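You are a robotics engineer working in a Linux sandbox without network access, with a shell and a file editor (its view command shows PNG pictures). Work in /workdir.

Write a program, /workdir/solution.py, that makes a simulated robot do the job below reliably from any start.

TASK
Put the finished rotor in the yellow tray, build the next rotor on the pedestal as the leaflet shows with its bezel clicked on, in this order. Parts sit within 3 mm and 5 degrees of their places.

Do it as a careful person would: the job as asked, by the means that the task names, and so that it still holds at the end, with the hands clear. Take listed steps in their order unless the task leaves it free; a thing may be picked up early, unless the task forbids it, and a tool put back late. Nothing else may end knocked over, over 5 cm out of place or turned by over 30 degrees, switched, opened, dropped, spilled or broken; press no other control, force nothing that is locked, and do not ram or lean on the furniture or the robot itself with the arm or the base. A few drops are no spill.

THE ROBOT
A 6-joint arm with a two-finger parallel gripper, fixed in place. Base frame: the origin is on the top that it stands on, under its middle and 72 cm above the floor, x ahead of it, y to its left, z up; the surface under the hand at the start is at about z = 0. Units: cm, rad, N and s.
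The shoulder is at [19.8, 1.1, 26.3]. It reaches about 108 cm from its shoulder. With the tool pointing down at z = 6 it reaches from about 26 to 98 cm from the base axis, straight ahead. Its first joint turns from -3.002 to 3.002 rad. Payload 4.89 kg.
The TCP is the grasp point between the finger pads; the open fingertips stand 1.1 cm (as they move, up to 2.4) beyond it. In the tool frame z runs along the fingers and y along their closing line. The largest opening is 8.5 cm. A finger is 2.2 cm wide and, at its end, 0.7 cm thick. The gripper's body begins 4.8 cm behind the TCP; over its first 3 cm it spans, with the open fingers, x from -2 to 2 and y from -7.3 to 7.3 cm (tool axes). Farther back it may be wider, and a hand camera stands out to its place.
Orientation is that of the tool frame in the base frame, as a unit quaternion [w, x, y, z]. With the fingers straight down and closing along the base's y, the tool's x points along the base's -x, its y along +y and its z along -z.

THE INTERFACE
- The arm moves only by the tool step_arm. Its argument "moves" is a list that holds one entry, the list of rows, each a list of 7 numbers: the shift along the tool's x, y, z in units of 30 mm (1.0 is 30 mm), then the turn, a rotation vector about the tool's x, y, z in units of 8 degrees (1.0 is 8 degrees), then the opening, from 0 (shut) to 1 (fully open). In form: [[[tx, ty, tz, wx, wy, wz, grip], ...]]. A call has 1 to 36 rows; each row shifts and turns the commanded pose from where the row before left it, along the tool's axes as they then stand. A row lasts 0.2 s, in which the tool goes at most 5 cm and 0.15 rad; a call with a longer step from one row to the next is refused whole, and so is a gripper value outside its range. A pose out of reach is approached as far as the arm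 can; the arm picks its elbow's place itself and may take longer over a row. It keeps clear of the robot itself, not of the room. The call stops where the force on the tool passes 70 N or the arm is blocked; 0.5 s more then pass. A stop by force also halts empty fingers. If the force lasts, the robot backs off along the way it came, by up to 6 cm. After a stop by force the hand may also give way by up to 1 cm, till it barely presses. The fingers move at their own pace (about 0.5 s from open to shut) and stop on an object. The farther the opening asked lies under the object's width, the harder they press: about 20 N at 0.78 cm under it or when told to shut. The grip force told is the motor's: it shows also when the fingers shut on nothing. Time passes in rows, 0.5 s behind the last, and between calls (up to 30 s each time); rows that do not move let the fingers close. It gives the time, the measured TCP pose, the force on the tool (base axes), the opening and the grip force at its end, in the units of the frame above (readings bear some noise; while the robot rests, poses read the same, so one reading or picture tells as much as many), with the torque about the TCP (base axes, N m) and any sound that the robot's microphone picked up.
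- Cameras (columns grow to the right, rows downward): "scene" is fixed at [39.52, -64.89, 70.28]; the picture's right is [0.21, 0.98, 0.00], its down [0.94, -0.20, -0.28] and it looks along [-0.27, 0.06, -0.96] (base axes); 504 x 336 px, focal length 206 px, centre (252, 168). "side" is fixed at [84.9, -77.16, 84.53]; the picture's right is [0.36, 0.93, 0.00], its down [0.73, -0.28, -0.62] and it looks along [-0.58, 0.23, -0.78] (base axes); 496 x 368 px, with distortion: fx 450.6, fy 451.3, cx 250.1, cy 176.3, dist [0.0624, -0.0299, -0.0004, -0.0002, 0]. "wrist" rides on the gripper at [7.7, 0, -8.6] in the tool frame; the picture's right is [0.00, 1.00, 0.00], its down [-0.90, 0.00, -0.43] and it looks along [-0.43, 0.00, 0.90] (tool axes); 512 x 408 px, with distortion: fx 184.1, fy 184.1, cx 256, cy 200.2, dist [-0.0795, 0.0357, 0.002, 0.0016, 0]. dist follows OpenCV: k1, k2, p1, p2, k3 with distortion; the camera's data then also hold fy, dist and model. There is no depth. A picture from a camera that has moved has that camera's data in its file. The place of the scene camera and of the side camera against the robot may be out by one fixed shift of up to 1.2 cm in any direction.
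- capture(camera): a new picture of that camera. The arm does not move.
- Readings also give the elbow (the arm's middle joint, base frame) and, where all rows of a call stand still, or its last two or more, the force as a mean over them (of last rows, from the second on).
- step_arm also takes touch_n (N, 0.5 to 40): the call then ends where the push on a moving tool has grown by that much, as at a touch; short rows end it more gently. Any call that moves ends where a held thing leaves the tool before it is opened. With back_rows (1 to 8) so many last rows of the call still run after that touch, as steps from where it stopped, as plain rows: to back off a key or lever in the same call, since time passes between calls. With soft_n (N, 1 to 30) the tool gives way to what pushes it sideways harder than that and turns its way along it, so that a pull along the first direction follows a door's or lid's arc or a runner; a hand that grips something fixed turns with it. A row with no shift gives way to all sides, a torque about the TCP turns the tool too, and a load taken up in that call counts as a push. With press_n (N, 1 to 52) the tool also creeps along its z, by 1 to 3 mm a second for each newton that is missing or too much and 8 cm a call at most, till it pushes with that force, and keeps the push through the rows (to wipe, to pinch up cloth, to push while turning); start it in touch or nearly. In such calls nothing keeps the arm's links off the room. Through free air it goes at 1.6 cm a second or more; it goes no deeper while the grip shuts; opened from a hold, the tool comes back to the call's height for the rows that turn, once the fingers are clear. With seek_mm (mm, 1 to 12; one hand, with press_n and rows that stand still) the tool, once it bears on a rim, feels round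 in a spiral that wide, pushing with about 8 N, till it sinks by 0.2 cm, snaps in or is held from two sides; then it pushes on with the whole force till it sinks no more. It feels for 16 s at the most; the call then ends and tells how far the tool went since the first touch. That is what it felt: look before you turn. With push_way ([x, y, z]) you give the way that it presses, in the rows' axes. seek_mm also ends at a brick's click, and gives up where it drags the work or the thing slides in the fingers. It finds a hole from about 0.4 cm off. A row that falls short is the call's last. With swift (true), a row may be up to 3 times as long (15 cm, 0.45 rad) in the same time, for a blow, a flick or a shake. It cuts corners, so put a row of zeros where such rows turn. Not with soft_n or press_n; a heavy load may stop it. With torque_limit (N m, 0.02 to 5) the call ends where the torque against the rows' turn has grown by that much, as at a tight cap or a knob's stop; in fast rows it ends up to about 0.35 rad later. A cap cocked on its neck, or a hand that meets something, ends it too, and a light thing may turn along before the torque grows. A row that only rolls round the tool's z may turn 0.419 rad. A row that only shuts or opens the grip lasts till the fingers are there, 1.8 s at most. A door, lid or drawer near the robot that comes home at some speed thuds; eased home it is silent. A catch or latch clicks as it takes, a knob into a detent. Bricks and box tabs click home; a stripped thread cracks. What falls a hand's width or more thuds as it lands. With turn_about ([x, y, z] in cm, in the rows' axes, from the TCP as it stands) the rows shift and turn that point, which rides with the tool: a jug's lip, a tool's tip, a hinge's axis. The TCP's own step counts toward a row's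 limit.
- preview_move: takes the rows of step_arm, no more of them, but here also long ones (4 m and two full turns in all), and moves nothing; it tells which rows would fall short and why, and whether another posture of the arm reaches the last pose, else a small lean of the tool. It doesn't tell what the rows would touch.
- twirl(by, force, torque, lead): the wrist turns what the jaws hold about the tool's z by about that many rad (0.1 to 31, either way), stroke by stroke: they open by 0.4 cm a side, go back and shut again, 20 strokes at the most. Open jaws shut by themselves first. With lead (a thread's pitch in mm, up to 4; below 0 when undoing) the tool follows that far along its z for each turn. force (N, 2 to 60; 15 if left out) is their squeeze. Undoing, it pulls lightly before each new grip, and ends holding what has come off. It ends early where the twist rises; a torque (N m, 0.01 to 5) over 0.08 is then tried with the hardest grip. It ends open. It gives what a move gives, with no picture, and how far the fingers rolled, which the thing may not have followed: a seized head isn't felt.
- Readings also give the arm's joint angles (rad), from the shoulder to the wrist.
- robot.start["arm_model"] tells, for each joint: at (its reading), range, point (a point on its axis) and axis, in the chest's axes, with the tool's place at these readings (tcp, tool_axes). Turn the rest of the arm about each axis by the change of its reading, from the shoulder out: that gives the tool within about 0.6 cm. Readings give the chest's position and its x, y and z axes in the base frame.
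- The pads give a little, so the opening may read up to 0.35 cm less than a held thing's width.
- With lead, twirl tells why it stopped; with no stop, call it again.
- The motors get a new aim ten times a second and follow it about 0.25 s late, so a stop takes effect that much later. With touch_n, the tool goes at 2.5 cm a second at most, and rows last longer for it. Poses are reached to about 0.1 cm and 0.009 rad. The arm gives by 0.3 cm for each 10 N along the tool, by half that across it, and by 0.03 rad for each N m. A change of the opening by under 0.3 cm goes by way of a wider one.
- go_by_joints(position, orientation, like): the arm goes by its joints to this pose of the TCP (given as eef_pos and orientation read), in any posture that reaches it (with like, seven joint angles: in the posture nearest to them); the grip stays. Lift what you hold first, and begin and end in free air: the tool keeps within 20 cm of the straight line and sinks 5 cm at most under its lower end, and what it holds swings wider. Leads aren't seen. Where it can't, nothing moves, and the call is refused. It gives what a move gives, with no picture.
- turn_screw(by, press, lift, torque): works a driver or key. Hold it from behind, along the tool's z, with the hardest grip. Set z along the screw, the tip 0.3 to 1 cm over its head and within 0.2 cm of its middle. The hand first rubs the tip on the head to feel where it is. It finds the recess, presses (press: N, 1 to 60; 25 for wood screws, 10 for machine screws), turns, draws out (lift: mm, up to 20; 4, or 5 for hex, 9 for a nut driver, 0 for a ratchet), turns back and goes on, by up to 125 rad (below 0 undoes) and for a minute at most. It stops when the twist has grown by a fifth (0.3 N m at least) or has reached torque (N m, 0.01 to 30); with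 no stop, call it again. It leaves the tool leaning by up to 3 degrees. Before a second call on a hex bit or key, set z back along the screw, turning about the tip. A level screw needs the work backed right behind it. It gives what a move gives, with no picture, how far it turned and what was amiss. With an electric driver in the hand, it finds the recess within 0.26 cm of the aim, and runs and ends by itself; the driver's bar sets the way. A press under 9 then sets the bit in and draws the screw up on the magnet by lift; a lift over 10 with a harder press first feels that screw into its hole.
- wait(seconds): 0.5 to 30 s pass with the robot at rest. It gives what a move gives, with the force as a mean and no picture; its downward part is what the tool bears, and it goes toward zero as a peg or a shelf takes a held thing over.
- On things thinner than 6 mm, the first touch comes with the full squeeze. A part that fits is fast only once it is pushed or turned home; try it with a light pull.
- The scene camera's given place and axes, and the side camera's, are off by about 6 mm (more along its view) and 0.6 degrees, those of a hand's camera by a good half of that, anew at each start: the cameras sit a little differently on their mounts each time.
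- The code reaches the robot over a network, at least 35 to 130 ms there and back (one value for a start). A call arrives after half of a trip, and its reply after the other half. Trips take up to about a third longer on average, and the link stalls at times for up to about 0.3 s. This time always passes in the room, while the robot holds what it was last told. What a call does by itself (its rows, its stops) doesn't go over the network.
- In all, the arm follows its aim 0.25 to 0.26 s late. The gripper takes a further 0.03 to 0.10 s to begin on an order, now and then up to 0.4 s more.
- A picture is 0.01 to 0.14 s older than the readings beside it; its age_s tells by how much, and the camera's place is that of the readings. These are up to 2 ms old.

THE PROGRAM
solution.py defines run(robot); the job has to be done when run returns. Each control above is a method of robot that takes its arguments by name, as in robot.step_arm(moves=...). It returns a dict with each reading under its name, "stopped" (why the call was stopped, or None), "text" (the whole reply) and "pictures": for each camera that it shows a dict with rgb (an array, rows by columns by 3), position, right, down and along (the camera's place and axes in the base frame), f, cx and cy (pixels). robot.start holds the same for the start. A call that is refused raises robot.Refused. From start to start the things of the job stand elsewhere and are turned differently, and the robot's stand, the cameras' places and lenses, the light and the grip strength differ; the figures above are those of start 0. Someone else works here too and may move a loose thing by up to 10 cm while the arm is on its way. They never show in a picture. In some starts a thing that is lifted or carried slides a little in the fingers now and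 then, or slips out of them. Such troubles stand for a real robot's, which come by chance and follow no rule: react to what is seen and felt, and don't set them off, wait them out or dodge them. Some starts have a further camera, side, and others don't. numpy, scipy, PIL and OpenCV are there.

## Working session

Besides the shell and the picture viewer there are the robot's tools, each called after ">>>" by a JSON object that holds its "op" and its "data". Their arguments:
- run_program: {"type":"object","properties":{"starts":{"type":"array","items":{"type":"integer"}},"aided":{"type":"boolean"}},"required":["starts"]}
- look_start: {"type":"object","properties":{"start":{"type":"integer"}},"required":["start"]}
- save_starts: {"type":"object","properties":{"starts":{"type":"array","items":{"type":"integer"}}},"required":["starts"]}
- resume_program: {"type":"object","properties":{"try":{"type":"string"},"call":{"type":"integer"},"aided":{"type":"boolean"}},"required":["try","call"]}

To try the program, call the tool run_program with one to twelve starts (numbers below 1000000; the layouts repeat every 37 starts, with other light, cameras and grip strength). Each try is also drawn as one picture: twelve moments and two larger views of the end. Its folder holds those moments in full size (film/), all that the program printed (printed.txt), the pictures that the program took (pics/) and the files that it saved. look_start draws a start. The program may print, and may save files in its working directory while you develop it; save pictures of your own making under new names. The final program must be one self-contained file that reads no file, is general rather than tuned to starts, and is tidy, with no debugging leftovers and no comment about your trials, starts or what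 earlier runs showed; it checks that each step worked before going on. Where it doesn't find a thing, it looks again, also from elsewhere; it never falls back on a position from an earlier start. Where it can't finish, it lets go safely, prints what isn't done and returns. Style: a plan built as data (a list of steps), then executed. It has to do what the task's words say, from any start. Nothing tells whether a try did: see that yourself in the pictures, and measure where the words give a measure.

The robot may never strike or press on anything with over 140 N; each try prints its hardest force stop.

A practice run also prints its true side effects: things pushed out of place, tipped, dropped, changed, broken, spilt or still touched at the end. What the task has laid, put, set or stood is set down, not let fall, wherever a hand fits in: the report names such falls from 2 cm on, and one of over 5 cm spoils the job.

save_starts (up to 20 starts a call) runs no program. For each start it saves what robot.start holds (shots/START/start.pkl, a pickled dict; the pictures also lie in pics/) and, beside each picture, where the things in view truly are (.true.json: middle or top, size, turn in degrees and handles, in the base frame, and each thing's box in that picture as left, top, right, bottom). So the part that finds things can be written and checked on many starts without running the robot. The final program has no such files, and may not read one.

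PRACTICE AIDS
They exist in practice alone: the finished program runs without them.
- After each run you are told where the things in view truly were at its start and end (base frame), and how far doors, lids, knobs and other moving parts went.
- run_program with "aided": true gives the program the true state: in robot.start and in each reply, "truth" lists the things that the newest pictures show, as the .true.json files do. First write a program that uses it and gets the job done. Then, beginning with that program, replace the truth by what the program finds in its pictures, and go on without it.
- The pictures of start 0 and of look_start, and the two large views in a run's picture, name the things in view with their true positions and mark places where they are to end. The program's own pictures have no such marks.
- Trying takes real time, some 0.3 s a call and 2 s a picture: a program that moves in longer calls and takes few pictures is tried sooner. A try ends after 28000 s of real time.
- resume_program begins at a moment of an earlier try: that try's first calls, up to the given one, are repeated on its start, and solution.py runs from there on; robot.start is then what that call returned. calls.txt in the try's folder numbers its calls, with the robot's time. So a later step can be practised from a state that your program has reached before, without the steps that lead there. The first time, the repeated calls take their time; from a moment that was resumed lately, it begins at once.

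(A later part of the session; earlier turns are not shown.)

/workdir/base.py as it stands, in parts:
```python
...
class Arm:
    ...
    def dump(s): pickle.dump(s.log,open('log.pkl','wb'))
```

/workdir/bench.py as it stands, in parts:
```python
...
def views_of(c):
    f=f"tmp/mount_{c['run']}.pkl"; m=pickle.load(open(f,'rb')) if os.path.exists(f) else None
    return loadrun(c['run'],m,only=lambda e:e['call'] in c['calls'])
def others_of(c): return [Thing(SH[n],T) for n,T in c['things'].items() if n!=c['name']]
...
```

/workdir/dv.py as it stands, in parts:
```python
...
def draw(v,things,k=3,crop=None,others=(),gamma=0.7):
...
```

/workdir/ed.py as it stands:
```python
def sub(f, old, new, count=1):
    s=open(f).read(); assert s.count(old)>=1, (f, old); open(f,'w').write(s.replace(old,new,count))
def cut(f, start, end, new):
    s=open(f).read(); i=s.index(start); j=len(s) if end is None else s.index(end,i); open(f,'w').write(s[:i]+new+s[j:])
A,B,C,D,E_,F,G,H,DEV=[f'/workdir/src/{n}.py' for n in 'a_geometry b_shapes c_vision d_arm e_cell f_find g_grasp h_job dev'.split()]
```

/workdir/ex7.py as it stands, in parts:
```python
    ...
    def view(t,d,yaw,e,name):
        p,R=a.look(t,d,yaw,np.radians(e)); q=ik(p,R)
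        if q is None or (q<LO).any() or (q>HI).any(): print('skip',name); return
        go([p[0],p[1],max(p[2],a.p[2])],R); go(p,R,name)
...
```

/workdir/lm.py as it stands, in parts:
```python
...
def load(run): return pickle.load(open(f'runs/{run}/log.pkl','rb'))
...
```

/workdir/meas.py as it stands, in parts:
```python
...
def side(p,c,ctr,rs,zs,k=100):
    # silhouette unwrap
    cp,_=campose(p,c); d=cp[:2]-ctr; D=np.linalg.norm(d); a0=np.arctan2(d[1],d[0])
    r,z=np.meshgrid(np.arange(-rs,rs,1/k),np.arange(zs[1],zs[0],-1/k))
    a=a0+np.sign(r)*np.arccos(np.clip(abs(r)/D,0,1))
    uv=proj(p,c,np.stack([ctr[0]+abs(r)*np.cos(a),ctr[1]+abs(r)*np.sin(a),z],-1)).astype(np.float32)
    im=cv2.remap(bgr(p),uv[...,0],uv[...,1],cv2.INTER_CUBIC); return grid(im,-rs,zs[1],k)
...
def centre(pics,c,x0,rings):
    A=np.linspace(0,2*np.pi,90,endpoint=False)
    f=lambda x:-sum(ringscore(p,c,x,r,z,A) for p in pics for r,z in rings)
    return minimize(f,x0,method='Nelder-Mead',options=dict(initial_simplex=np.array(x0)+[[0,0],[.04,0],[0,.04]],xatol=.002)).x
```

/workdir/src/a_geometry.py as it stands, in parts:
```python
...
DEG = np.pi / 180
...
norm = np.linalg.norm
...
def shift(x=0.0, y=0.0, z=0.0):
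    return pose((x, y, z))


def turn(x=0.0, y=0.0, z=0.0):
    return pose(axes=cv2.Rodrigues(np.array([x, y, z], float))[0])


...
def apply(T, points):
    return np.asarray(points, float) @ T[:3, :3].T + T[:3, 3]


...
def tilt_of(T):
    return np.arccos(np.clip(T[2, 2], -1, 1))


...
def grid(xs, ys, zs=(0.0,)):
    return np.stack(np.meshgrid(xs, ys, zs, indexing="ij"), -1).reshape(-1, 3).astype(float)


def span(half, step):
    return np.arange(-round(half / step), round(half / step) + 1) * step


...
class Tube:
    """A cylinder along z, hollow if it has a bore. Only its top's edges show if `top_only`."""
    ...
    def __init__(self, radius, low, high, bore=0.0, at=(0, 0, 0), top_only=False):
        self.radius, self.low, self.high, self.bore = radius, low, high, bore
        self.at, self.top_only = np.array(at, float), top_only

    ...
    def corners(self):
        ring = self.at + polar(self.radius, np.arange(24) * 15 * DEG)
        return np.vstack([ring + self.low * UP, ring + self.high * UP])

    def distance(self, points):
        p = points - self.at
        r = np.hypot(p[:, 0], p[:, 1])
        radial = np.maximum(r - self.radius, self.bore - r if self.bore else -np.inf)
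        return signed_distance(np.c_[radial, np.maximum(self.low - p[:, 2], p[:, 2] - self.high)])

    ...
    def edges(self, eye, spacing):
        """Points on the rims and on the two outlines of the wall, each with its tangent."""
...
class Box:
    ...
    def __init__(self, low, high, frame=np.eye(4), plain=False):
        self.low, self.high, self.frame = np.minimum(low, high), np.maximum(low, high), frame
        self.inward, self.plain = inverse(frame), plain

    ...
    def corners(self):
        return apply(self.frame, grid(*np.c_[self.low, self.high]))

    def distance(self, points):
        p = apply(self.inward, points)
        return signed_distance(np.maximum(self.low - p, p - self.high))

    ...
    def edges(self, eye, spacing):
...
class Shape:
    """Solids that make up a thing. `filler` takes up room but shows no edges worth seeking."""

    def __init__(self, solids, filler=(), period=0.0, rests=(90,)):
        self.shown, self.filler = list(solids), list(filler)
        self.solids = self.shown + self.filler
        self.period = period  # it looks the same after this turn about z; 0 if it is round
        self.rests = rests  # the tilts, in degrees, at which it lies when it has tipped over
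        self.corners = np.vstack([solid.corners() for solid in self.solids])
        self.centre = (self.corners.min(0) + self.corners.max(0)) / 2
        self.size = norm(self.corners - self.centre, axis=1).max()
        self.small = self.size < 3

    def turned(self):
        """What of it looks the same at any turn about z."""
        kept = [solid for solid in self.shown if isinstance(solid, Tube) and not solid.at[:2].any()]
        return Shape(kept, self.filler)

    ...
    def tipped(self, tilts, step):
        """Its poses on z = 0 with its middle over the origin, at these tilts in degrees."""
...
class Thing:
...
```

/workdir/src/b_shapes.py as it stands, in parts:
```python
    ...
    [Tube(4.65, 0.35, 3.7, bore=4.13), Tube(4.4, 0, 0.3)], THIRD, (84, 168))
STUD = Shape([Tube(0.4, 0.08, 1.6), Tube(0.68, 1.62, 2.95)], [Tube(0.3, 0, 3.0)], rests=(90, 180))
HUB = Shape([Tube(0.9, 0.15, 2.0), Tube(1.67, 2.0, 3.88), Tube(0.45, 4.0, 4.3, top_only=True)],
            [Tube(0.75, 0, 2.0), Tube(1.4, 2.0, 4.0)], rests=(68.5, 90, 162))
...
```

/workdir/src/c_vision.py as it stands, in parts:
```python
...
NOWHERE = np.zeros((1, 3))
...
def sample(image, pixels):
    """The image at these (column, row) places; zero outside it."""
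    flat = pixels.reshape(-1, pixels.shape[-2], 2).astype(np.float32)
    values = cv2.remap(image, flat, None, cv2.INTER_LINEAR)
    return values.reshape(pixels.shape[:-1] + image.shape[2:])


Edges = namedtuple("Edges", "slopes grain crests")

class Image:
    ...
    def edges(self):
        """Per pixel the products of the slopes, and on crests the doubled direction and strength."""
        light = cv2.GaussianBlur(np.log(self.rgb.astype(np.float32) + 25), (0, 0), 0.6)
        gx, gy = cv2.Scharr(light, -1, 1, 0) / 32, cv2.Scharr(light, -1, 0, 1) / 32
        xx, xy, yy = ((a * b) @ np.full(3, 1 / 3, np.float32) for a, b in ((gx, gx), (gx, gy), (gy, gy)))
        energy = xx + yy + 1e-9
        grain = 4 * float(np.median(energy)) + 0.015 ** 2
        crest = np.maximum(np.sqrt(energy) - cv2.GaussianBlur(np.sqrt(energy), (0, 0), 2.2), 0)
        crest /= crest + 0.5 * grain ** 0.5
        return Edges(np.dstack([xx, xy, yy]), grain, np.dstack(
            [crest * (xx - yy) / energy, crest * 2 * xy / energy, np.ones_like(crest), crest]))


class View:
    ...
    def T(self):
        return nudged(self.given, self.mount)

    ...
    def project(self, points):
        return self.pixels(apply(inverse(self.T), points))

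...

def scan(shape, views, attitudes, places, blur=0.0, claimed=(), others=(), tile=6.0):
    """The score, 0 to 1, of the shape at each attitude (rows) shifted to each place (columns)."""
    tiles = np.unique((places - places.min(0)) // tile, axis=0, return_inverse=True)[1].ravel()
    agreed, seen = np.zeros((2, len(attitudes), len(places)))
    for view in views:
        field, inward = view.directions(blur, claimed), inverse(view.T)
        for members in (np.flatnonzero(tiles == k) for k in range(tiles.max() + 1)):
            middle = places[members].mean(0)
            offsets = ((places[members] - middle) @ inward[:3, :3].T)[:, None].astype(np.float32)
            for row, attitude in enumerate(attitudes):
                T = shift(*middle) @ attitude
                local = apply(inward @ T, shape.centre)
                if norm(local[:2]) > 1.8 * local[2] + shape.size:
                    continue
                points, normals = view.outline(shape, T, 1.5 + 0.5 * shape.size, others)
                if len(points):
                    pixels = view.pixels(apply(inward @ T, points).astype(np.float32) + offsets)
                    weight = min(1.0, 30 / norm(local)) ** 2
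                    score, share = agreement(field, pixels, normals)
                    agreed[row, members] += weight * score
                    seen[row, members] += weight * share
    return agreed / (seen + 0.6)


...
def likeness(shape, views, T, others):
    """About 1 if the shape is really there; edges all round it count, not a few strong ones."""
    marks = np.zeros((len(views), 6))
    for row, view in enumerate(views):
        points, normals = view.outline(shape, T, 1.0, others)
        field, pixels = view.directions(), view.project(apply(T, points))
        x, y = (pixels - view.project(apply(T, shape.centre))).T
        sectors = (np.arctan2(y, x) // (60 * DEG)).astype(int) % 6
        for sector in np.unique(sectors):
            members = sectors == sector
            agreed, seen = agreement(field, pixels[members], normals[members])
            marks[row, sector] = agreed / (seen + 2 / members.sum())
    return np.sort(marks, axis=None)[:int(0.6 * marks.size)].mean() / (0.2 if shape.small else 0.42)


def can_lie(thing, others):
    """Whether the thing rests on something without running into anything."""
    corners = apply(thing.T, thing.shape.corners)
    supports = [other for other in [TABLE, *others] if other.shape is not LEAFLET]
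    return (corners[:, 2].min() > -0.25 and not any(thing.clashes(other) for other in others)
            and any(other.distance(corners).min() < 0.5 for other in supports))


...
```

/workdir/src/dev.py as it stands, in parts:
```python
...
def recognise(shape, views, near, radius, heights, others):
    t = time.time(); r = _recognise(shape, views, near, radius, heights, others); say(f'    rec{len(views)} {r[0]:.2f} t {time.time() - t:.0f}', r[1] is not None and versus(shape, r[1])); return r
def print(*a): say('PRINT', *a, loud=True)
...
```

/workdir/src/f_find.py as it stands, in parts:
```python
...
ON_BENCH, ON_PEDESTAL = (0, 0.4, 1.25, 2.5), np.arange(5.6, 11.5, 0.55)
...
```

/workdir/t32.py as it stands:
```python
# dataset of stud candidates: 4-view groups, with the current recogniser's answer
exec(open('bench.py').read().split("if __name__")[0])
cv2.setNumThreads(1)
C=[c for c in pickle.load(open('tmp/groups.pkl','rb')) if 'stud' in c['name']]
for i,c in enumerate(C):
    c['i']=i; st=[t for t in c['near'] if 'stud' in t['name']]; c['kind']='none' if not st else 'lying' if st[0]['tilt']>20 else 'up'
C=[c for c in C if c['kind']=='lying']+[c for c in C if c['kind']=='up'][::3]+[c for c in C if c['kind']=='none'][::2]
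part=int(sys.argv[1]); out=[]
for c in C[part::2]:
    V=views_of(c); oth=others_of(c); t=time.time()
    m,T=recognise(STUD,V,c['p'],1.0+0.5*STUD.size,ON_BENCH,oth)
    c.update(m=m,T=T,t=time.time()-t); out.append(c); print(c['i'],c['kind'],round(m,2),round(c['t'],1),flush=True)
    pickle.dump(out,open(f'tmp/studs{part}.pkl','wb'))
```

```bash
cd /workdir && cat > t35.py <<'EOF'
exec(open('bench.py').read().split("if __name__")[0])
C=sorted([c for k in (0,1) for c in pickle.load(open(f'tmp/studs{k}.pkl','rb'))],key=lambda c:c['i'])
L=[c for c in C if c['kind']=='lying']
for c in L:
    t=[t for t in c['near'] if 'stud' in t['name']][0]
    e=None if c['T'] is None else (apply(c['T'],STUD.centre)-t['centre']).round(2)
    print(c['i'],c['run'],c['calls'][0],f"m {c['m']:.2f}",t['centre'],t['tilt'],'aim',(c['p']-t['centre']).round(1),'err',e,None if c['T'] is None else round(tilt_of(c['T'])/DEG))
print(t)
EOF
python3 t35.py
```

```text
28 025_start18 137 m 0.51 [29.9, -85.2, 0.7] 90 aim [-0.7  0.9  0.8] err [ 0.    0.06 -0.02] 90
40 025_start24 230 m 0.59 [59.5, -30.8, 0.7] 90 aim [0.9 0.9 0.5] err [-0.01 -0.02 -0.02] 90
41 025_start24 238 m 0.64 [59.5, -30.8, 0.7] 90 aim [-0.8 -0.7  0.9] err [-0.   -0.02 -0.02] 90
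57 025_start7 142 m 0.40 [61.7, 38.5, 1.2] 116 aim [0.9 0.1 0.3] err [0.01 0.01 0.04] 116
74 025_start9 243 m 0.54 [91.1, -48.7, 0.7] 90 aim [-1.2  0.5  0.8] err [-0.18 -0.29 -0.02] 90
84 027_start7 106 m 0.05 [61.7, 38.5, 1.2] 116 aim [1.5 0.7 0.3] err [ 1.51  0.65 -0.18] 78
102 027_start7 458 m 0.41 [61.7, 38.5, 1.2] 116 aim [1.  0.1 0.4] err [-0.04 -0.05 -0.09] 113
103 027_start7 466 m 0.18 [61.7, 38.5, 1.2] 116 aim [-0.1 -0.1 -0.1] err [0.89 0.39 0.3 ] 0
127 028_start1 351 m 0.57 [67.0, -20.0, 0.7] 90 aim [-1.7  0.2  0.8] err [-0.13 -0.25  0.38] 85
128 028_start1 359 m 0.61 [67.0, -20.0, 0.7] 90 aim [-0.2 -0.3  0.4] err [-0.05 -0.04 -0.02] 90
129 028_start1 367 m 0.22 [67.0, -20.0, 0.7] 90 aim [-0.5  2.2  0.7] err [ 0.01  0.28 -0.02] 90
130 028_start1 375 m 0.43 [67.0, -20.0, 0.7] 90 aim [1.1 0.3 0.8] err [-0.04 -0.04 -0.02] 90
136 028_start1 454 m 0.52 [73.4, -1.6, 0.7] 90 aim [-0.7 -0.   0.2] err [-0.64 -0.34  0.91] 33
139 028_start1 490 m 0.37 [73.4, -1.6, 0.7] 90 aim [ 1.1 -0.4  0.8] err [-0.11 -0.34  0.11] 79
144 028_start1 553 m 0.55 [74.6, -1.4, 0.7] 90 aim [-1.   0.2  0.9] err [-0.2  -0.26 -0.02] 90
146 028_start1 577 m 0.57 [74.6, -1.4, 0.7] 90 aim [ 1.  -0.9  0.8] err [-0.15 -0.27 -0.02] 90
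154 028_start1 725 m 0.63 [63.6, -36.5, 0.7] 90 aim [ 0.8 -0.5  0.8] err [ 0.06 -0.14  0.23] 85
155 028_start1 733 m 0.92 [63.6, -36.5, 0.7] 90 aim [ 0.1 -0.1  0.3] err [ 0.04  0.04 -0.02] 90
156 028_start1 770 m 0.49 [60.0, -35.8, 0.7] 90 aim [0.7 0.1 0.8] err [ 0.11 -0.34 -0.27] 88
162 028_start1 826 m 0.50 [60.0, -35.8, 0.7] 90 aim [-2.  -0.3  0.8] err [-0.02 -0.18 -0.02] 90
166 028_start1 886 m 0.55 [38.6, -34.8, 0.7] 90 aim [-0.8  0.8  0.8] err [ 0.02 -0.01 -0.02] 90
171 028_start1 934 m 0.44 [38.6, -34.8, 0.7] 90 aim [ 0.4 -1.2  0.7] err [-0.02  0.02 -0.02] 90
177 028_start11 113 m 0.97 [16.2, 47.6, 1.4] 31 aim [-0.  -0.4  0. ] err [-0.02 -0.02  0.06] 30
178 028_start11 121 m 0.65 [16.2, 47.6, 1.4] 31 aim [ 0. -0. -0.] err [-0.01 -0.03  0.09] 30
179 028_start11 276 m 0.40 [27.2, 46.0, 0.7] 90 aim [-0.1 -1.1  0.7] err [-0.03  0.01 -0.02] 90
199 028_start2 316 m 0.32 [52.6, -44.2, 0.7] 90 aim [-0.8 -1.   0.7] err [ 0.2  -0.3  -0.02] 90
202 028_start2 348 m 0.41 [52.6, -44.2, 0.7] 90 aim [1.1 1.8 0.8] err [ 0.22 -0.14 -0.02] 90
214 028_start2 495 m 0.26 [63.1, -31.3, 0.7] 90 aim [-0.5 -1.4  0.8] err [ 0.34 -0.39 -0.02] 90
220 028_start2 551 m 0.40 [63.1, -31.3, 0.7] 90 aim [1.1 0.2 0.9] err [-0.08 -0.05 -0.09] 85
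233 028_start2 723 m 0.31 [63.1, -31.3, 0.7] 90 aim [-0.3 -1.1  0.8] err [ 0.15 -0.32 -0.24] 80
234 028_start2 731 m 0.35 [63.1, -31.3, 0.7] 90 aim [-0.4 -0.8  0.6] err [ 0.28 -0.45 -0.11] 85
241 028_start2 811 m 0.30 [63.1, -31.3, 0.7] 90 aim [-0.7 -1.1  0.7] err [ 0.48 -0.06  1.2 ] 48
242 028_start2 819 m 0.38 [63.1, -31.3, 0.7] 90 aim [ 0.7 -0.1  0.7] err [ 0.15 -0.34 -0.12] 72
288 028_start5 282 m 0.20 [64.9, -29.4, 0.7] 90 aim [-0.8  0.8  0.9] err [-0.69  0.64  0.68] 177
289 028_start5 290 m 0.25 [64.9, -29.4, 0.7] 90 aim [-0.7  0.6  0.7] err [-0.03  0.02  0.05] 91
293 028_start5 322 m 0.00 [64.9, -29.4, 0.7] 90 aim [ 2.  -0.4  0.7] err None None
305 028_start5 466 m 0.20 [64.9, -29.4, 0.7] 90 aim [ 0.7 -1.   0.8] err [-0.06  0.03 -0.02] 90
308 028_start5 498 m 0.43 [64.9, -29.4, 0.7] 90 aim [-0.9  1.   0.9] err [-0.11  0.01 -0.02] 90
323 028_start5 628 m 0.25 [64.9, -29.4, 0.7] 90 aim [ 0.7 -1.   0.9] err [-0.11  0.02 -0.02] 90
324 028_start5 636 m 0.17 [64.9, -29.4, 0.7] 90 aim [-0.1  0.   0.1] err [-0.1   0.   -0.02] 90
327 028_start5 660 m 0.13 [64.9, -29.4, 0.7] 90 aim [-0.9  1.   0.8] err [-0.03  0.05 -0.02] 90
332 028_start5 724 m 0.00 [64.9, -29.4, 0.7] 90 aim [ 1.9 -0.5  0.8] err None None
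333 028_start5 736 m 0.39 [64.9, -29.4, 0.7] 90 aim [-0.3  0.6  0.4] err [-0.12  0.03 -0.02] 90
349 028_start5 878 m 0.14 [64.9, -29.4, 0.7] 90 aim [ 0.7 -1.   1. ] err [-0.02  0.08 -0.02] 90
352 028_start5 902 m 0.42 [64.9, -29.4, 0.7] 90 aim [-0.9  1.   0.8] err [-0.11  0.   -0.19] 90
357 028_start5 950 m 0.00 [64.9, -29.4, 0.7] 90 aim [ 1.9 -0.7  0.7] err None None
358 028_start5 958 m 0.19 [64.9, -29.4, 0.7] 90 aim [-0.5  1.   0.8] err [-0.06  0.04 -0.02] 90
366 028_start6 256 m 0.54 [63.8, -14.6, 0.7] 90 aim [0.3 0.6 0.8] err [-0.03  0.02 -0.02] 90
367 028_start6 272 m 0.72 [63.8, -14.6, 0.7] 90 aim [-0.9 -1.3  0.8] err [-0.02  0.04 -0.02] 90
369 028_start6 371 m 0.60 [85.2, -41.2, 0.7] 90 aim [-1.1 -0.3  1. ] err [ 0.07 -0.09 -0.02] 90
370 028_start6 379 m 0.72 [85.2, -41.2, 0.7] 90 aim [0.1 0.  0.1] err [ 0.17 -0.28 -0.02] 90
371 028_start6 416 m 0.66 [73.9, -4.3, 0.7] 90 aim [-1.1 -0.   0.9] err [ 0.03 -0.05 -0.02] 90
374 028_start6 448 m 0.60 [73.9, -4.3, 0.7] 90 aim [ 1.2 -0.5  1. ] err [ 0.03 -0.05 -0.02] 90
382 028_start7 106 m 0.60 [61.7, 38.5, 1.2] 116 aim [1.  0.1 0.2] err [ 0.01 -0.02 -0.04] 115
383 028_start7 114 m 0.37 [61.7, 38.5, 1.2] 116 aim [-0.   0.  -0.1] err [-0.    0.04  0.05] 118
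393 028_start7 297 m 0.00 [61.7, 38.5, 1.2] 116 aim [1.7 0.3 0.3] err None None
426 028_start7 647 m 0.00 [61.7, 38.5, 1.2] 116 aim [1.5 0.1 0.3] err None None
{'name': 'drive stud', 'centre': [61.7, 38.5, 1.2], 'size': [1.4, 1.4, 3.0], 'yaw': -26.0, 'tilt': 116, 'foot_top_z': [-0.3, 2.7]}
```

```bash
cd /workdir && cat > t36.py <<'EOF'
exec(open('bench.py').read().split("if __name__")[0])
C={c['i']:c for k in (0,1) for c in pickle.load(open(f'tmp/studs{k}.pkl','rb'))}
rows=[]
for i in map(int,sys.argv[1:]):
    c=C[i]; V=views_of(c); oth=others_of(c); T=c['T']
    rows.append(np.hstack([draw(v,[(Shape([Tube(0.01,1.5,1.51)]),T)],k=3,crop=24,gamma=0.8) for v in V]+[draw(v,[(STUD,T)],k=3,crop=24,others=oth,gamma=0.8) for v in V]))
cv2.imwrite('tmp/a.png',np.vstack(rows))
EOF
python3 t36.py 74 144 199 234 324 370 383
```

```text
(no output)
```

View /workdir/tmp/a.png

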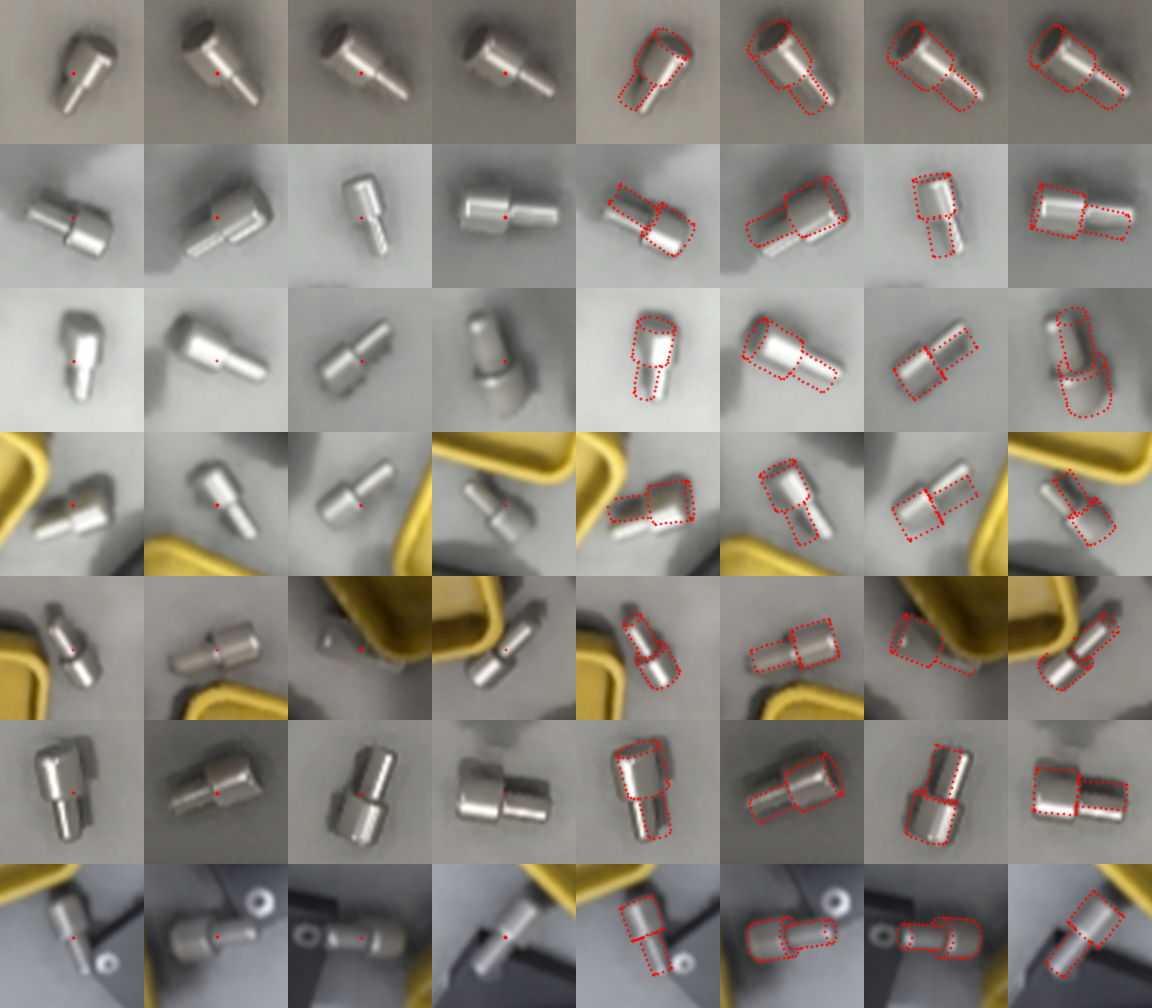

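```bash
cd /workdir && cat tmp/o0.txt tmp/o1.txt | wc -l; pgrep -f t32.py; cat > t37.py <<'EOF'
exec(open('bench.py').read().split("if __name__")[0])
cv2.setNumThreads(1)
C={c['i']:c for k in (0,1) for c in pickle.load(open(f'tmp/studs{k}.pkl','rb'))}
# mean appearance in the stud's own frame, for accurate fits
prof=[];
for i in (28,40,41,128,130,155,166,171,179,289,305,366,367,371,374,57,382):
    c=C[i]; T=c['T']
    for v in views_of(c):
        L=np.log(v.rgb.astype(np.float32)+25).mean(2); eye=v.T[:3,3]; ax=T[:3,2]; ctr=apply(T,(0,0,2.3)); w=(eye-ctr)/norm(eye-ctr); side=np.cross(ax,w); side/=norm(side)
        if side[2]<0: side=-side
        P=apply(T,grid([0],[0],np.arange(-1,4.1,0.25)))[:,None]+span(1.5,0.15)[:,None]*side
        I=sample(L,v.project(P)); prof.append((I-I.mean())/I.std())
M=np.mean(prof,0); np.set_printoptions(precision=1,linewidth=200); print((M*10).round().astype(int))
EOF
python3 t37.py
```

```text
146
27047
27048
[[  2   2   1   1   1   1   1   1   1   1   2   2   2   2   2   2   2   2   2   2   2]
 [  1   1   1   1   1   1   1   1   0   1   1   1   2   3   3   3   3   3   2   2   2]
 [  2   1   1   1   1   1   0  -1  -1  -1  -1   0   1   1   2   2   3   2   2   1   1]
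 [  2   2   2   1   1   0  -2  -4  -4  -4  -3  -2   0   0   0   1   2   2   1   1   1]
 [  2   2   1   1  -1  -3  -5  -7  -8  -7  -4  -2  -1  -1   0   0   1   1   1   1   2]
 [  2   1   1   0  -2  -5  -8 -10  -8   2  10   8   2  -4  -3  -2   0   1   2   2   3]
 [  2   1   0  -1  -4  -8 -12 -13  -8   4  13  11   3  -5  -4  -2  -1   1   2   2   2]
 [  1   0  -1  -2  -5 -10 -14 -15  -8   4  13  11   3  -6  -6  -3  -1   1   2   2   3]
 [  1   0  -2  -3  -6 -11 -16 -16  -9   3  13  11   2  -7  -7  -4  -1   1   2   3   3]
 [  0  -1  -2  -4  -8 -14 -17 -16 -10   2  12  10   1  -7  -7  -4  -2   0   2   3   3]
 [  0  -1  -2  -6 -10 -14 -15 -15  -9   1  11   9   1  -7  -8  -5  -2   0   2   3   3]
 [  1   0  -3  -7 -12 -14 -13  -9  -4   2   7   5   2  -1  -4  -4  -2   0   1   3   3]
 [  1   0  -3  -8 -13 -14 -11  -6   1   8  12  12   8   5  -1  -4  -2   0   2   3   3]
 [  2   0  -2  -8 -13 -14 -11  -6   2  11  15  15  11   6  -1  -4  -2   0   2   3   3]
 [  2   1  -2  -6 -12 -13 -12  -7   2  11  15  15  11   6  -2  -3  -2   0   2   3   3]
 [  2   2   0  -4  -7 -10 -13  -9  -2   7  11  11   7   2  -3  -2   0   1   2   3   3]
 [  3   3   2  -1  -3  -4  -8 -10  -7  -2   1   2  -1  -4  -3   0   1   2   3   3   4]
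 [  3   3   3   2   0  -1  -2  -3  -4  -4  -2  -2  -2  -1   0   1   2   3   3   4   4]
 [  4   3   3   2   2   2   1   0   0   0   0   0   1   1   2   2   3   4   4   4   4]
 [  4   4   4   3   3   3   3   3   3   3   3   3   3   3   3   3   4   5   4   5   5]
 [  5   5   4   4   4   5   5   5   5   5   4   4   4   4   4   4   4   5   5   5   6]]
```

```bash
cd /workdir && cat > t38.py <<'EOF'
exec(open('bench.py').read().split("if __name__")[0])
cv2.setNumThreads(1)
C=sorted([c for k in (0,1) for c in pickle.load(open(f'tmp/studs{k}.pkl','rb'))],key=lambda c:c['i'])
C=[c for c in C if c['kind']!='up'][int(sys.argv[1])::2]
def template(shape,T,eye,kind):
    ax=T[:3,2]; ctr=apply(T,shape.centre); side=np.cross(ax,eye-ctr); side/=norm(side)
    zu=grid(span(2.2,0.25),span(1.35,0.15)); zu[:,1]*=1
    d=shape.distance(np.c_[zu[:,1],0*zu[:,1],zu[:,0]+shape.centre[2]])
    core=np.clip(-d/0.4,0,1)**1.5; halo=np.exp(-(np.maximum(d,0)/0.45)**2)
    low=np.clip(1-0.6*np.sign(side[2])*min(1,abs(side[2])*3)*np.tanh(zu[:,1]/0.5),0,2) if kind&1 else 1
    t=3.2*core-halo*low
    keep=d<0.8
    P=ctr+zu[:,:1]*ax+zu[:,1:2]*side
    t=t[keep]; return P[keep],t-t.mean()
def feature(v,kind):
    L=np.log(v.rgb.astype(np.float32)+25).mean(2)
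    if kind<2: return L
    H=L-cv2.GaussianBlur(L,(0,0),5); return np.tanh(H/0.08).astype(np.float32) if kind<4 else (H/np.sqrt(cv2.GaussianBlur(H*H,(0,0),4)+0.03**2)).astype(np.float32)
def gscan(V,F,oth,atts,places,kind):
    S=np.zeros((len(V),len(atts),len(places))); mid=places.mean(0); W=np.zeros(len(V))
    for k,(v,f) in enumerate(zip(V,F)):
        eye=v.T[:3,3]
        for r,A in enumerate(atts):
            P,t=template(STUD,shift(*mid)@A,eye,kind)
            I=sample(f,v.project(P[None]+(places-mid)[:,None])); I=I-I.mean(1,keepdims=True)
            S[k,r]=I@t/norm(t)/np.sqrt((I*I).sum(1)+len(t)*(0.03 if kind<2 else 0.3)**2)
    return S.mean(0)
out=[]
for c in C:
    V=views_of(c); oth=others_of(c); res=[]
    tr=[t for t in c['near'] if 'stud' in t['name']]
    for kind in (0,1,3,5):
        F=[feature(v,kind) for v in V]; atts=STUD.tipped([90],15*DEG); places=c['p']*(1,1,0)+grid(span(2,0.25),span(2,0.25))
        S=gscan(V,F,oth,atts,places,kind); r,k=np.unravel_index(S.argmax(),S.shape)
        a2=[turn(z=a*DEG)@atts[r] for a in span(9,3)]; p2=places[k]+grid(span(0.2,0.05),span(0.2,0.05)); S=gscan(V,F,oth,a2,p2,kind); r,k=np.unravel_index(S.argmax(),S.shape)
        T=shift(*p2[k])@a2[r]; e=norm((apply(T,STUD.centre)-tr[0]['centre'])[:2]) if tr else -1
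        res.append((S.max(),e,T))
    out.append((c['i'],c['kind'],c['m'],res))
pickle.dump(out,open(f'tmp/gl{sys.argv[1]}.pkl','wb'))
EOF
sleep 200; pgrep -f t32.py; export OMP_NUM_THREADS=1 OPENBLAS_NUM_THREADS=1; time (python3 t38.py 0 & python3 t38.py 1; wait)
cat > t39.py <<'EOF'
import pickle,numpy as np
np.set_printoptions(precision=2,suppress=True,linewidth=200)
O=sorted([o for k in (0,1) for o in pickle.load(open(f'tmp/gl{k}.pkl','rb'))],key=lambda o:o[0])
L=[o for o in O if o[1]=='lying']; N=[o for o in O if o[1]=='none']; print(len(L),len(N))
print('edge',np.percentile([o[2] for o in L],[10,25,50,75]),np.sort([o[2] for o in N])[-8:])
for k in range(len(O[0][3])):
    print(k,'true',np.percentile([o[3][k][0] for o in L],[10,25,50,75]),'err',np.percentile([o[3][k][1] for o in L],[25,50,75,90]),'false',np.sort([o[3][k][0] for o in N])[-8:],np.median([o[3][k][0] for o in N]).round(2))
k=-1
print([(o[0],round(float(o[3][k][0]),2),round(float(o[3][k][1]),2)) for o in L]); print([(o[0],round(float(o[3][k][0]),2)) for o in sorted(N,key=lambda o:-o[3][k][0])[:10]])
EOF
python3 t39.py
```

```text
57 144
edge [0.09 0.25 0.41 0.57] [0.14 0.14 0.14 0.18 0.2  0.25 0.33 0.41]
0 true [0.24 0.29 0.39 0.48] err [0.08 0.15 0.29 1.75] false [0.31 0.32 0.35 0.37 0.39 0.41 0.42 0.43] 0.2
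1 true [0.29 0.35 0.48 0.57] err [0.07 0.15 0.21 0.98] false [0.42 0.43 0.43 0.43 0.43 0.44 0.45 0.46] 0.25
2 true [0.29 0.37 0.46 0.51] err [0.08 0.11 0.18 0.61] false [0.41 0.42 0.42 0.43 0.43 0.43 0.44 0.48] 0.27
3 true [0.32 0.38 0.49 0.55] err [0.06 0.11 0.18 0.56] false [0.44 0.44 0.44 0.46 0.47 0.47 0.51 0.52] 0.27
[(28, 0.55, 0.09), (40, 0.53, 0.03), (41, 0.53, 0.06), (57, 0.32, 0.19), (74, 0.63, 0.11), (84, 0.3, 0.31), (102, 0.32, 0.23), (103, 0.42, 0.27), (127, 0.55, 0.1), (128, 0.49, 0.06), (129, 0.32, 1.4), (130, 0.57, 0.05), (136, 0.65, 0.19), (139, 0.6, 0.07), (144, 0.6, 0.1), (146, 0.58, 0.14), (154, 0.59, 0.16), (155, 0.58, 0.13), (156, 0.6, 0.1), (162, 0.54, 0.18), (166, 0.59, 0.07), (171, 0.61, 0.05), (177, 0.26, 0.95), (178, 0.29, 0.81), (179, 0.34, 0.4), (199, 0.57, 0.08), (202, 0.54, 0.05), (214, 0.52, 0.08), (220, 0.5, 0.02), (233, 0.49, 0.13), (234, 0.57, 0.05), (241, 0.45, 0.04), (242, 0.52, 0.06), (288, 0.33, 0.11), (289, 0.38, 2.85), (293, 0.41, 0.02), (305, 0.43, 0.13), (308, 0.45, 0.12), (323, 0.48, 0.11), (324, 0.33, 0.18), (327, 0.38, 0.17), (332, 0.42, 0.06), (333, 0.37, 0.03), (349, 0.35, 0.09), (352, 0.44, 0.18), (357, 0.47, 0.1), (358, 0.38, 0.12), (366, 0.51, 0.01), (367, 0.53, 0.08), (369, 0.49, 0.17), (370, 0.56, 0.03), (371, 0.54, 0.07), (374, 0.53, 0.1), (382, 0.38, 0.2), (383, 0.4, 1.96), (393, 0.36, 0.17), (426, 0.3, 1.94)]
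[(229, 0.52), (262, 0.51), (22, 0.47), (75, 0.47), (239, 0.46), (66, 0.44), (201, 0.44), (112, 0.44), (58, 0.44), (92, 0.43)]
real	3m24.125s
user	5m54.304s
sys	0m47.032s
```

```bash
cd /workdir && cat > t40.py <<'EOF'
exec(open('bench.py').read().split("if __name__")[0])
C={c['i']:c for k in (0,1) for c in pickle.load(open(f'tmp/studs{k}.pkl','rb'))}
O={o[0]:o for k in (0,1) for o in pickle.load(open(f'tmp/gl{k}.pkl','rb'))}
N=sorted([o for o in O.values() if o[1]=='none'],key=lambda o:-o[2])[:6]; print([(o[0],round(o[2],2),C[o[0]]['run']) for o in N])
rows=[]
for i,T in [(i,O[i][3][3][2]) for i in (229,262,22,239,66,201)]+[(o[0],C[o[0]]['T']) for o in N]:
    c=C[i]; V=views_of(c); oth=others_of(c)
    rows.append(np.hstack([draw(v,[(STUD,T)],k=2,crop=30,others=oth,gamma=0.8) for v in V]))
cv2.imwrite('tmp/a.png',np.hstack([np.vstack(rows[:6]),np.vstack(rows[6:])]))
EOF
python3 t40.py
```

```text
[(75, np.float64(0.41), '025_start9'), (165, np.float64(0.33), '028_start1'), (135, np.float64(0.25), '028_start1'), (231, np.float64(0.2), '028_start2'), (60, np.float64(0.18), '025_start7'), (387, np.float64(0.14), '028_start7')]
```

View /workdir/tmp/a.png

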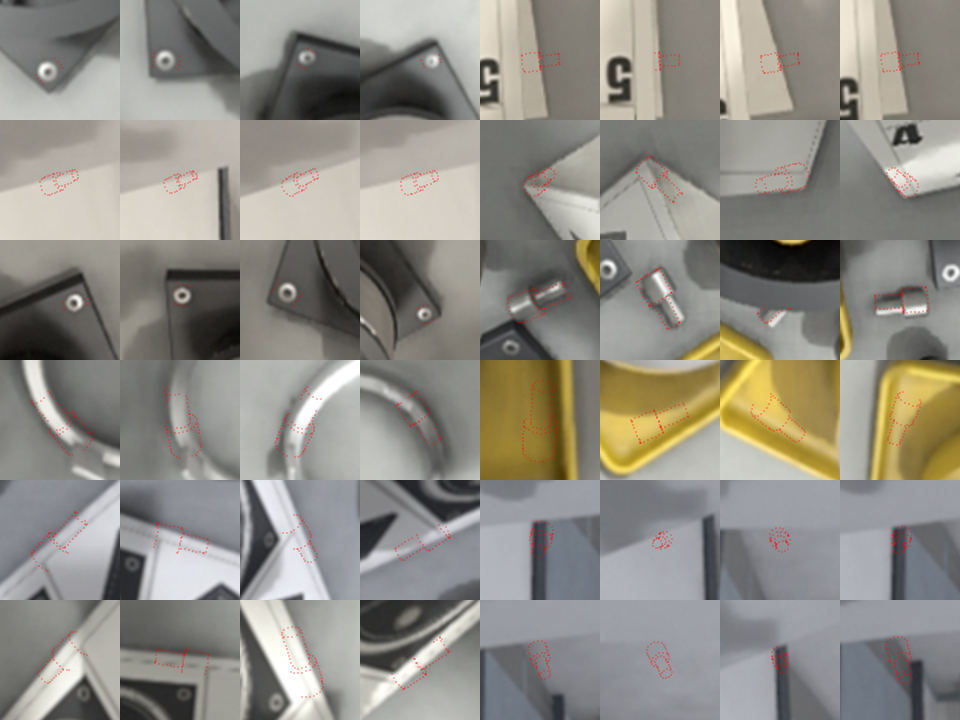

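```bash
cd /workdir && cat > t41.py <<'EOF'
exec(open('bench.py').read().split("if __name__")[0])
cv2.setNumThreads(1)
C=sorted([c for k in (0,1) for c in pickle.load(open(f'tmp/studs{k}.pkl','rb'))],key=lambda c:c['i'])
C=[c for c in C if c['kind']!='up'][int(sys.argv[1])::2]
# (along, across) pairs: bright point, dark point
def pairs():
    G=[]
    for zs,r in ((np.linspace(1.9,2.7,4),0.75),(np.linspace(0.3,1.3,4),0.5)):
        for s in (-1,1): G.append([((z,0),(z,s*r)) for z in zs])
    G.append([((2.6,u),(3.2,u)) for u in (-0.2,-0.07,0.07,0.2)]); G.append([((0.4,u),(-0.2,u)) for u in (-0.1,-0.03,0.03,0.1)])
    for s in (-1,1): G.append([((z,s*0.2),(3.2-z,s*0.5)) for z in np.linspace(1.9,2.7,4)])
    return np.array(G)
G=pairs()
def gscan(V,F,atts,places):
    S=np.zeros((len(V),len(atts),len(places),len(G))); mid=places.mean(0)
    for k,(v,f) in enumerate(zip(V,F)):
        eye=v.T[:3,3]
        for r,A in enumerate(atts):
            T=shift(*mid)@A; side=np.cross(T[:3,2],eye-T[:3,3]); side/=norm(side)
            P=(T[:3,3]+G[...,:1]*T[:3,2]+G[...,1:]*side).reshape(-1,3)
            I=sample(f,v.project(P[None]+(places-mid)[:,None])).reshape(len(places),*G.shape[:3])
            S[k,r]=np.tanh((I[...,0]-I[...,1]).mean(-1)/0.2)
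    return S
def merits(S):
    M=S.mean(0); srt=np.sort(M,-1); per=np.sort(S,-1)[...,:2].mean(-1)
    return [srt[...,0],srt[...,:2].mean(-1),srt[...,:4].mean(-1),per.mean(0),np.sort(per,0)[1:].mean(0),np.sort(S,-1)[...,:4].mean(-1).mean(0)]
out=[]
for c in C:
    V=views_of(c); res=[]; oth=others_of(c)
    tr=[t for t in c['near'] if 'stud' in t['name']]
    F=[cv2.GaussianBlur(np.log(v.rgb.astype(np.float32)+25).mean(2),(0,0),0.8) for v in V]; atts=STUD.tipped([90],15*DEG); places=c['p']*(1,1,0)+grid(span(2,0.2),span(2,0.2))
    for j,S in enumerate(merits(gscan(V,F,atts,places))):
        r,k=np.unravel_index(S.argmax(),S.shape)
        a2=[turn(z=a*DEG)@atts[r] for a in span(9,3)]; p2=places[k]+grid(span(0.2,0.05),span(0.2,0.05)); S=merits(gscan(V,F,a2,p2))[j]; r,k=np.unravel_index(S.argmax(),S.shape)
        T=shift(*p2[k])@a2[r]; e=norm((apply(T,STUD.centre)-tr[0]['centre'])[:2]) if tr else -1
        res.append((S.max()*can_lie(Thing(STUD,T),oth),e,T))
    out.append((c['i'],c['kind'],c['m'],res))
pickle.dump(out,open(f'tmp/gl{sys.argv[1]}.pkl','wb'))
EOF
export OMP_NUM_THREADS=1 OPENBLAS_NUM_THREADS=1; time (python3 t41.py 0 & python3 t41.py 1; wait); python3 t39.py
```

```text
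57 144
edge [0.09 0.25 0.41 0.57] [0.14 0.14 0.14 0.18 0.2  0.25 0.33 0.41]
0 true [0.   0.44 0.65 0.74] err [0.09 0.19 0.31 2.06] false [0.2  0.2  0.21 0.26 0.27 0.29 0.33 0.34] 0.0
1 true [0.   0.47 0.66 0.75] err [0.08 0.19 0.25 1.88] false [0.27 0.28 0.3  0.3  0.3  0.36 0.37 0.37] 0.0
2 true [0.   0.52 0.71 0.8 ] err [0.09 0.16 0.23 1.8 ] false [0.29 0.33 0.35 0.37 0.37 0.42 0.45 0.49] 0.0
3 true [0.   0.32 0.54 0.69] err [0.08 0.17 0.24 2.54] false [0.1  0.13 0.14 0.14 0.16 0.21 0.24 0.28] 0.0
4 true [0.02 0.56 0.78 0.87] err [0.12 0.18 0.25 1.66] false [0.21 0.22 0.23 0.24 0.25 0.3  0.33 0.44] 0.0
5 true [0.07 0.48 0.68 0.78] err [0.09 0.16 0.2  1.85] false [0.22 0.24 0.25 0.26 0.29 0.3  0.39 0.43] 0.0
[(28, 0.78, 0.11), (40, 0.78, 0.03), (41, 0.84, 0.06), (57, 0.12, 0.93), (74, 0.89, 0.11), (84, 0.23, 1.79), (102, 0.21, 0.15), (103, 0.0, 2.02), (127, 0.89, 0.06), (128, 0.73, 0.16), (129, 0.35, 1.3), (130, 0.87, 0.01), (136, 0.58, 0.3), (139, 0.78, 0.17), (144, 0.68, 0.17), (146, 0.69, 0.19), (154, 0.91, 0.23), (155, 0.95, 0.18), (156, 0.84, 0.13), (162, 0.83, 0.13), (166, 0.59, 0.14), (171, 0.74, 0.17), (177, 0.0, 1.93), (178, 0.0, 1.63), (179, 0.47, 0.31), (199, 0.68, 0.08), (202, 0.66, 0.15), (214, 0.79, 0.03), (220, 0.69, 0.03), (233, 0.61, 0.17), (234, 0.75, 0.02), (241, 0.62, 0.18), (242, 0.55, 0.12), (288, 0.4, 0.14), (289, 0.48, 0.21), (293, 0.5, 0.15), (305, 0.78, 0.1), (308, 0.76, 0.08), (323, 0.79, 0.18), (324, 0.5, 0.2), (327, 0.56, 0.15), (332, 0.49, 0.2), (333, 0.48, 0.19), (349, 0.6, 0.2), (352, 0.78, 0.09), (357, 0.72, 0.16), (358, 0.6, 0.17), (366, 0.89, 0.01), (367, 0.88, 0.08), (369, 0.76, 0.08), (370, 0.85, 0.08), (371, 0.58, 0.18), (374, 0.74, 0.07), (382, 0.0, 1.96), (383, 0.0, 2.04), (393, 0.0, 3.18), (426, 0.15, 2.25)]
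[(303, 0.43), (17, 0.39), (11, 0.3), (294, 0.29), (80, 0.26), (427, 0.25), (335, 0.24), (64, 0.22), (165, 0.21), (94, 0.2)]
real	0m28.917s
user	0m56.224s
sys	0m0.566s
```

```bash
cd /workdir && rm -rf tmp/src_029 && cp -r src tmp/src_029 && cat > e1.py <<'EOF'
from ed import *
sub(C,'Edges = namedtuple("Edges", "slopes grain crests")','Edges = namedtuple("Edges", "light slopes grain crests")')
sub(C,'return Edges(np.dstack([xx, xy, yy]), grain, np.dstack(','return Edges(light.mean(2), np.dstack([xx, xy, yy]), grain, np.dstack(')
sub(C,'''def scan(shape, views''','''def gleam(shape, view, T, offsets=NOWHERE):
    """How much a lying stud, shifted by each offset, outshines its sides; 0 for anything else."""
    if shape.gleams is None or abs(T[2, 2]) > 0.6:
        return np.zeros(len(offsets))
    across = np.cross(T[:3, 2], view.T[:3, 3] - T[:3, 3])
    points = T[:3, 3] + shape.gleams @ [across / norm(across), T[:3, 2]]
    light = sample(view.image.edges().light, view.project(points.reshape(-1, 3) + offsets[:, None]))
    bright, dark = light.reshape(len(offsets), *points.shape[:3]).mean(3).T
    return np.maximum(np.sort(np.tanh((bright - dark) / 0.2), axis=0)[:2].mean(0), -0.1)


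def scan(shape, views''')
sub(C,'''                    agreed[row, members] += weight * score
''','''                    shine = gleam(shape, view, T, places[members] - middle)
                    agreed[row, members] += weight * (score + 0.3 * share * shine)
''')
sub(C,'''    return np.sort(marks, axis=None)[:int(0.6 * marks.size)].mean() / (0.2 if shape.small else 0.42)
''','''    edges = np.sort(marks, axis=None)[:int(0.6 * marks.size)].mean() / (0.2 if shape.small else 0.42)
    return edges + np.mean([gleam(shape, view, T) for view in views])
''')
sub(A,'def __init__(self, solids, filler=(), period=0.0, rests=(90,)):','def __init__(self, solids, filler=(), period=0.0, rests=(90,), gleams=None):')
sub(A,'''        self.corners = np.vstack([solid.corners()''','''        self.gleams = gleams
        self.corners = np.vstack([solid.corners()''')
sub(A,'return Shape(kept, self.filler)','return Shape(kept, self.filler, gleams=self.gleams)')
sub(B,'''STUD = Shape([Tube(0.4, 0.08, 1.6), Tube(0.68, 1.62, 2.95)], [Tube(0.3, 0, 3.0)], rests=(90, 180))
''','''# A lying stud shines along its axis: pairs of a bright and a dark stroke, as (across, along).
STUD_GLEAMS = [[((0, 2.7), (0, 2.4)), ((-0.2, 3.2), (0.2, 3.2))],
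               [((0, 0.3), (0, 0.6)), ((-0.1, -0.2), (0.1, -0.2))]] + [
    [((side * bright, low), (side * bright, high)), ((side * dark, first), (side * dark, last))]
    for side in (-1, 1) for bright, low, high, dark, first, last in (
        (0, 1.9, 2.7, 0.75, 1.9, 2.7), (0, 0.3, 1.3, 0.5, 0.3, 1.3), (0.2, 1.9, 2.7, 0.5, 0.5, 1.3))]
STUD = Shape([Tube(0.4, 0.08, 1.6), Tube(0.68, 1.62, 2.95)], [Tube(0.3, 0, 3.0)], rests=(90, 180),
             gleams=np.linspace(*np.moveaxis(STUD_GLEAMS, 2, 0), 4, axis=2))
''')
EOF
python3 e1.py; cat > t42.py <<'EOF'
exec(open('bench.py').read().split("if __name__")[0])
cv2.setNumThreads(1)
C=sorted([c for k in (0,1) for c in pickle.load(open(f'tmp/studs{k}.pkl','rb'))],key=lambda c:c['i'])
hard={75,165,231,60,387,303,17,11,294,80,427,335,64,94,229,262,22,239,66,201,112,58,92,90}
C=[c for c in C if c['kind']=='lying' or c['i'] in hard or (c['kind']=='up' and c['m']>0.5 and c['i']%3==0)][int(sys.argv[1])::2]
out=[]
for c in C:
    V=views_of(c); oth=others_of(c); t=time.time()
    m,T=recognise(STUD,V,c['p'],1.0+0.5*STUD.size,ON_BENCH,oth); tr=[t for t in c['near'] if 'stud' in t['name']]
    e=None if T is None or not tr else (apply(T,STUD.centre)-tr[0]['centre'])
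    out.append((c['i'],c['kind'],c['m'],m,e,T,time.time()-t,tr[0]['tilt'] if tr else None))
pickle.dump(out,open(f'tmp/r{sys.argv[1]}.pkl','wb'))
EOF
cat > t43.py <<'EOF'
import pickle,numpy as np
O=sorted([o for k in (0,1) for o in pickle.load(open(f'tmp/r{k}.pkl','rb'))],key=lambda o:o[0])
for kind in ('lying','up','none'):
    print(kind,' | '.join(f"{i} {m0:.2f}>{m:.2f}"+('' if e is None else f" e{np.linalg.norm(e):.2f}")+('' if T is None else (lambda a: '' if tl is not None and abs(a-tl)<4 else f" T{a:.0f}/{tl}")(np.degrees(np.arccos(np.clip(T[2,2],-1,1))))) for i,k,m0,m,e,T,t,tl in O if k==kind),'t',np.mean([o[6] for o in O if o[1]==kind]).round(1))
EOF
export OMP_NUM_THREADS=1 OPENBLAS_NUM_THREADS=1; time (python3 t42.py 0 & python3 t42.py 1; wait); python3 t43.py
```

```text
lying 28 0.51>1.24 e0.06 | 40 0.59>1.29 e0.03 | 41 0.64>1.42 e0.03 | 57 0.40>0.71 e0.05 | 74 0.54>0.84 e0.11 | 84 0.05>0.52 e0.07 T111/116 | 102 0.41>0.58 e0.05 | 103 0.18>0.74 e0.05 | 127 0.57>1.27 e0.07 | 128 0.61>1.21 e0.07 | 129 0.22>1.27 e0.07 | 130 0.43>1.19 e0.06 | 136 0.52>0.52 e1.16 T33/90 | 139 0.37>0.72 e0.04 | 144 0.55>0.96 e0.08 | 146 0.57>1.05 e0.10 | 154 0.63>1.15 e0.07 | 155 0.92>1.67 e0.06 | 156 0.49>1.12 e0.07 | 162 0.50>0.97 e0.04 | 166 0.55>0.94 e0.03 | 171 0.44>0.98 e0.05 | 177 0.97>0.97 e0.07 | 178 0.65>0.65 e0.09 | 179 0.40>0.77 e0.04 | 199 0.32>0.80 e0.06 | 202 0.41>0.82 e0.08 | 214 0.26>0.98 e0.08 | 220 0.40>1.06 e0.06 | 233 0.31>0.59 e0.07 | 234 0.35>0.74 e0.08 | 241 0.30>0.78 e0.06 | 242 0.38>0.72 e0.02 | 288 0.20>0.58 e0.10 | 289 0.25>0.63 e0.05 | 293 0.00>0.52 e0.09 | 305 0.20>0.87 e0.07 | 308 0.43>0.99 e0.12 | 323 0.25>0.75 e0.12 | 324 0.17>0.69 e0.10 | 327 0.13>0.47 e0.06 | 332 0.00>0.48 e0.16 | 333 0.39>0.76 e0.13 | 349 0.14>0.70 e0.09 | 352 0.42>1.07 e0.09 |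 357 0.00>0.77 e0.17 | 358 0.19>0.58 e0.08 | 366 0.54>1.35 e0.04 | 367 0.72>1.48 e0.05 | 369 0.60>1.35 e0.03 | 370 0.72>1.40 e0.04 | 371 0.66>0.98 e0.04 | 374 0.60>1.09 e0.05 | 382 0.60>0.84 e0.04 | 383 0.37>0.84 e0.06 | 393 0.00>0.00 | 426 0.00>0.06 e3.03 T68/116 t 3.3
up 0 1.74>1.74 e0.02 | 3 1.33>1.33 e0.08 | 21 1.88>1.88 e0.00 | 174 2.31>2.31 e0.06 | 252 1.03>1.03 e0.04 t 0.6
none 11 0.01>0.01 T43/None | 17 0.00>0.00 | 22 0.00>0.00 | 58 0.00>0.00 | 60 0.18>0.18 T134/None | 64 0.00>0.00 | 66 0.00>0.00 | 75 0.41>0.37 T90/None | 80 0.00>0.00 | 90 0.12>0.12 T143/None | 92 0.00>0.00 | 94 0.00>0.00 | 112 0.00>0.14 T90/None | 165 0.33>0.33 T133/None | 201 0.00>0.00 | 229 0.00>0.00 | 231 0.20>0.34 T88/None | 239 0.00>0.00 | 262 0.04>0.04 T180/None | 294 0.10>0.10 T28/None | 303 0.00>0.00 | 335 0.03>0.00 | 387 0.14>0.15 T154/None | 427 0.00>0.00 t 5.9
real	2m58.567s
user	5m20.096s
sys	0m0.311s
```

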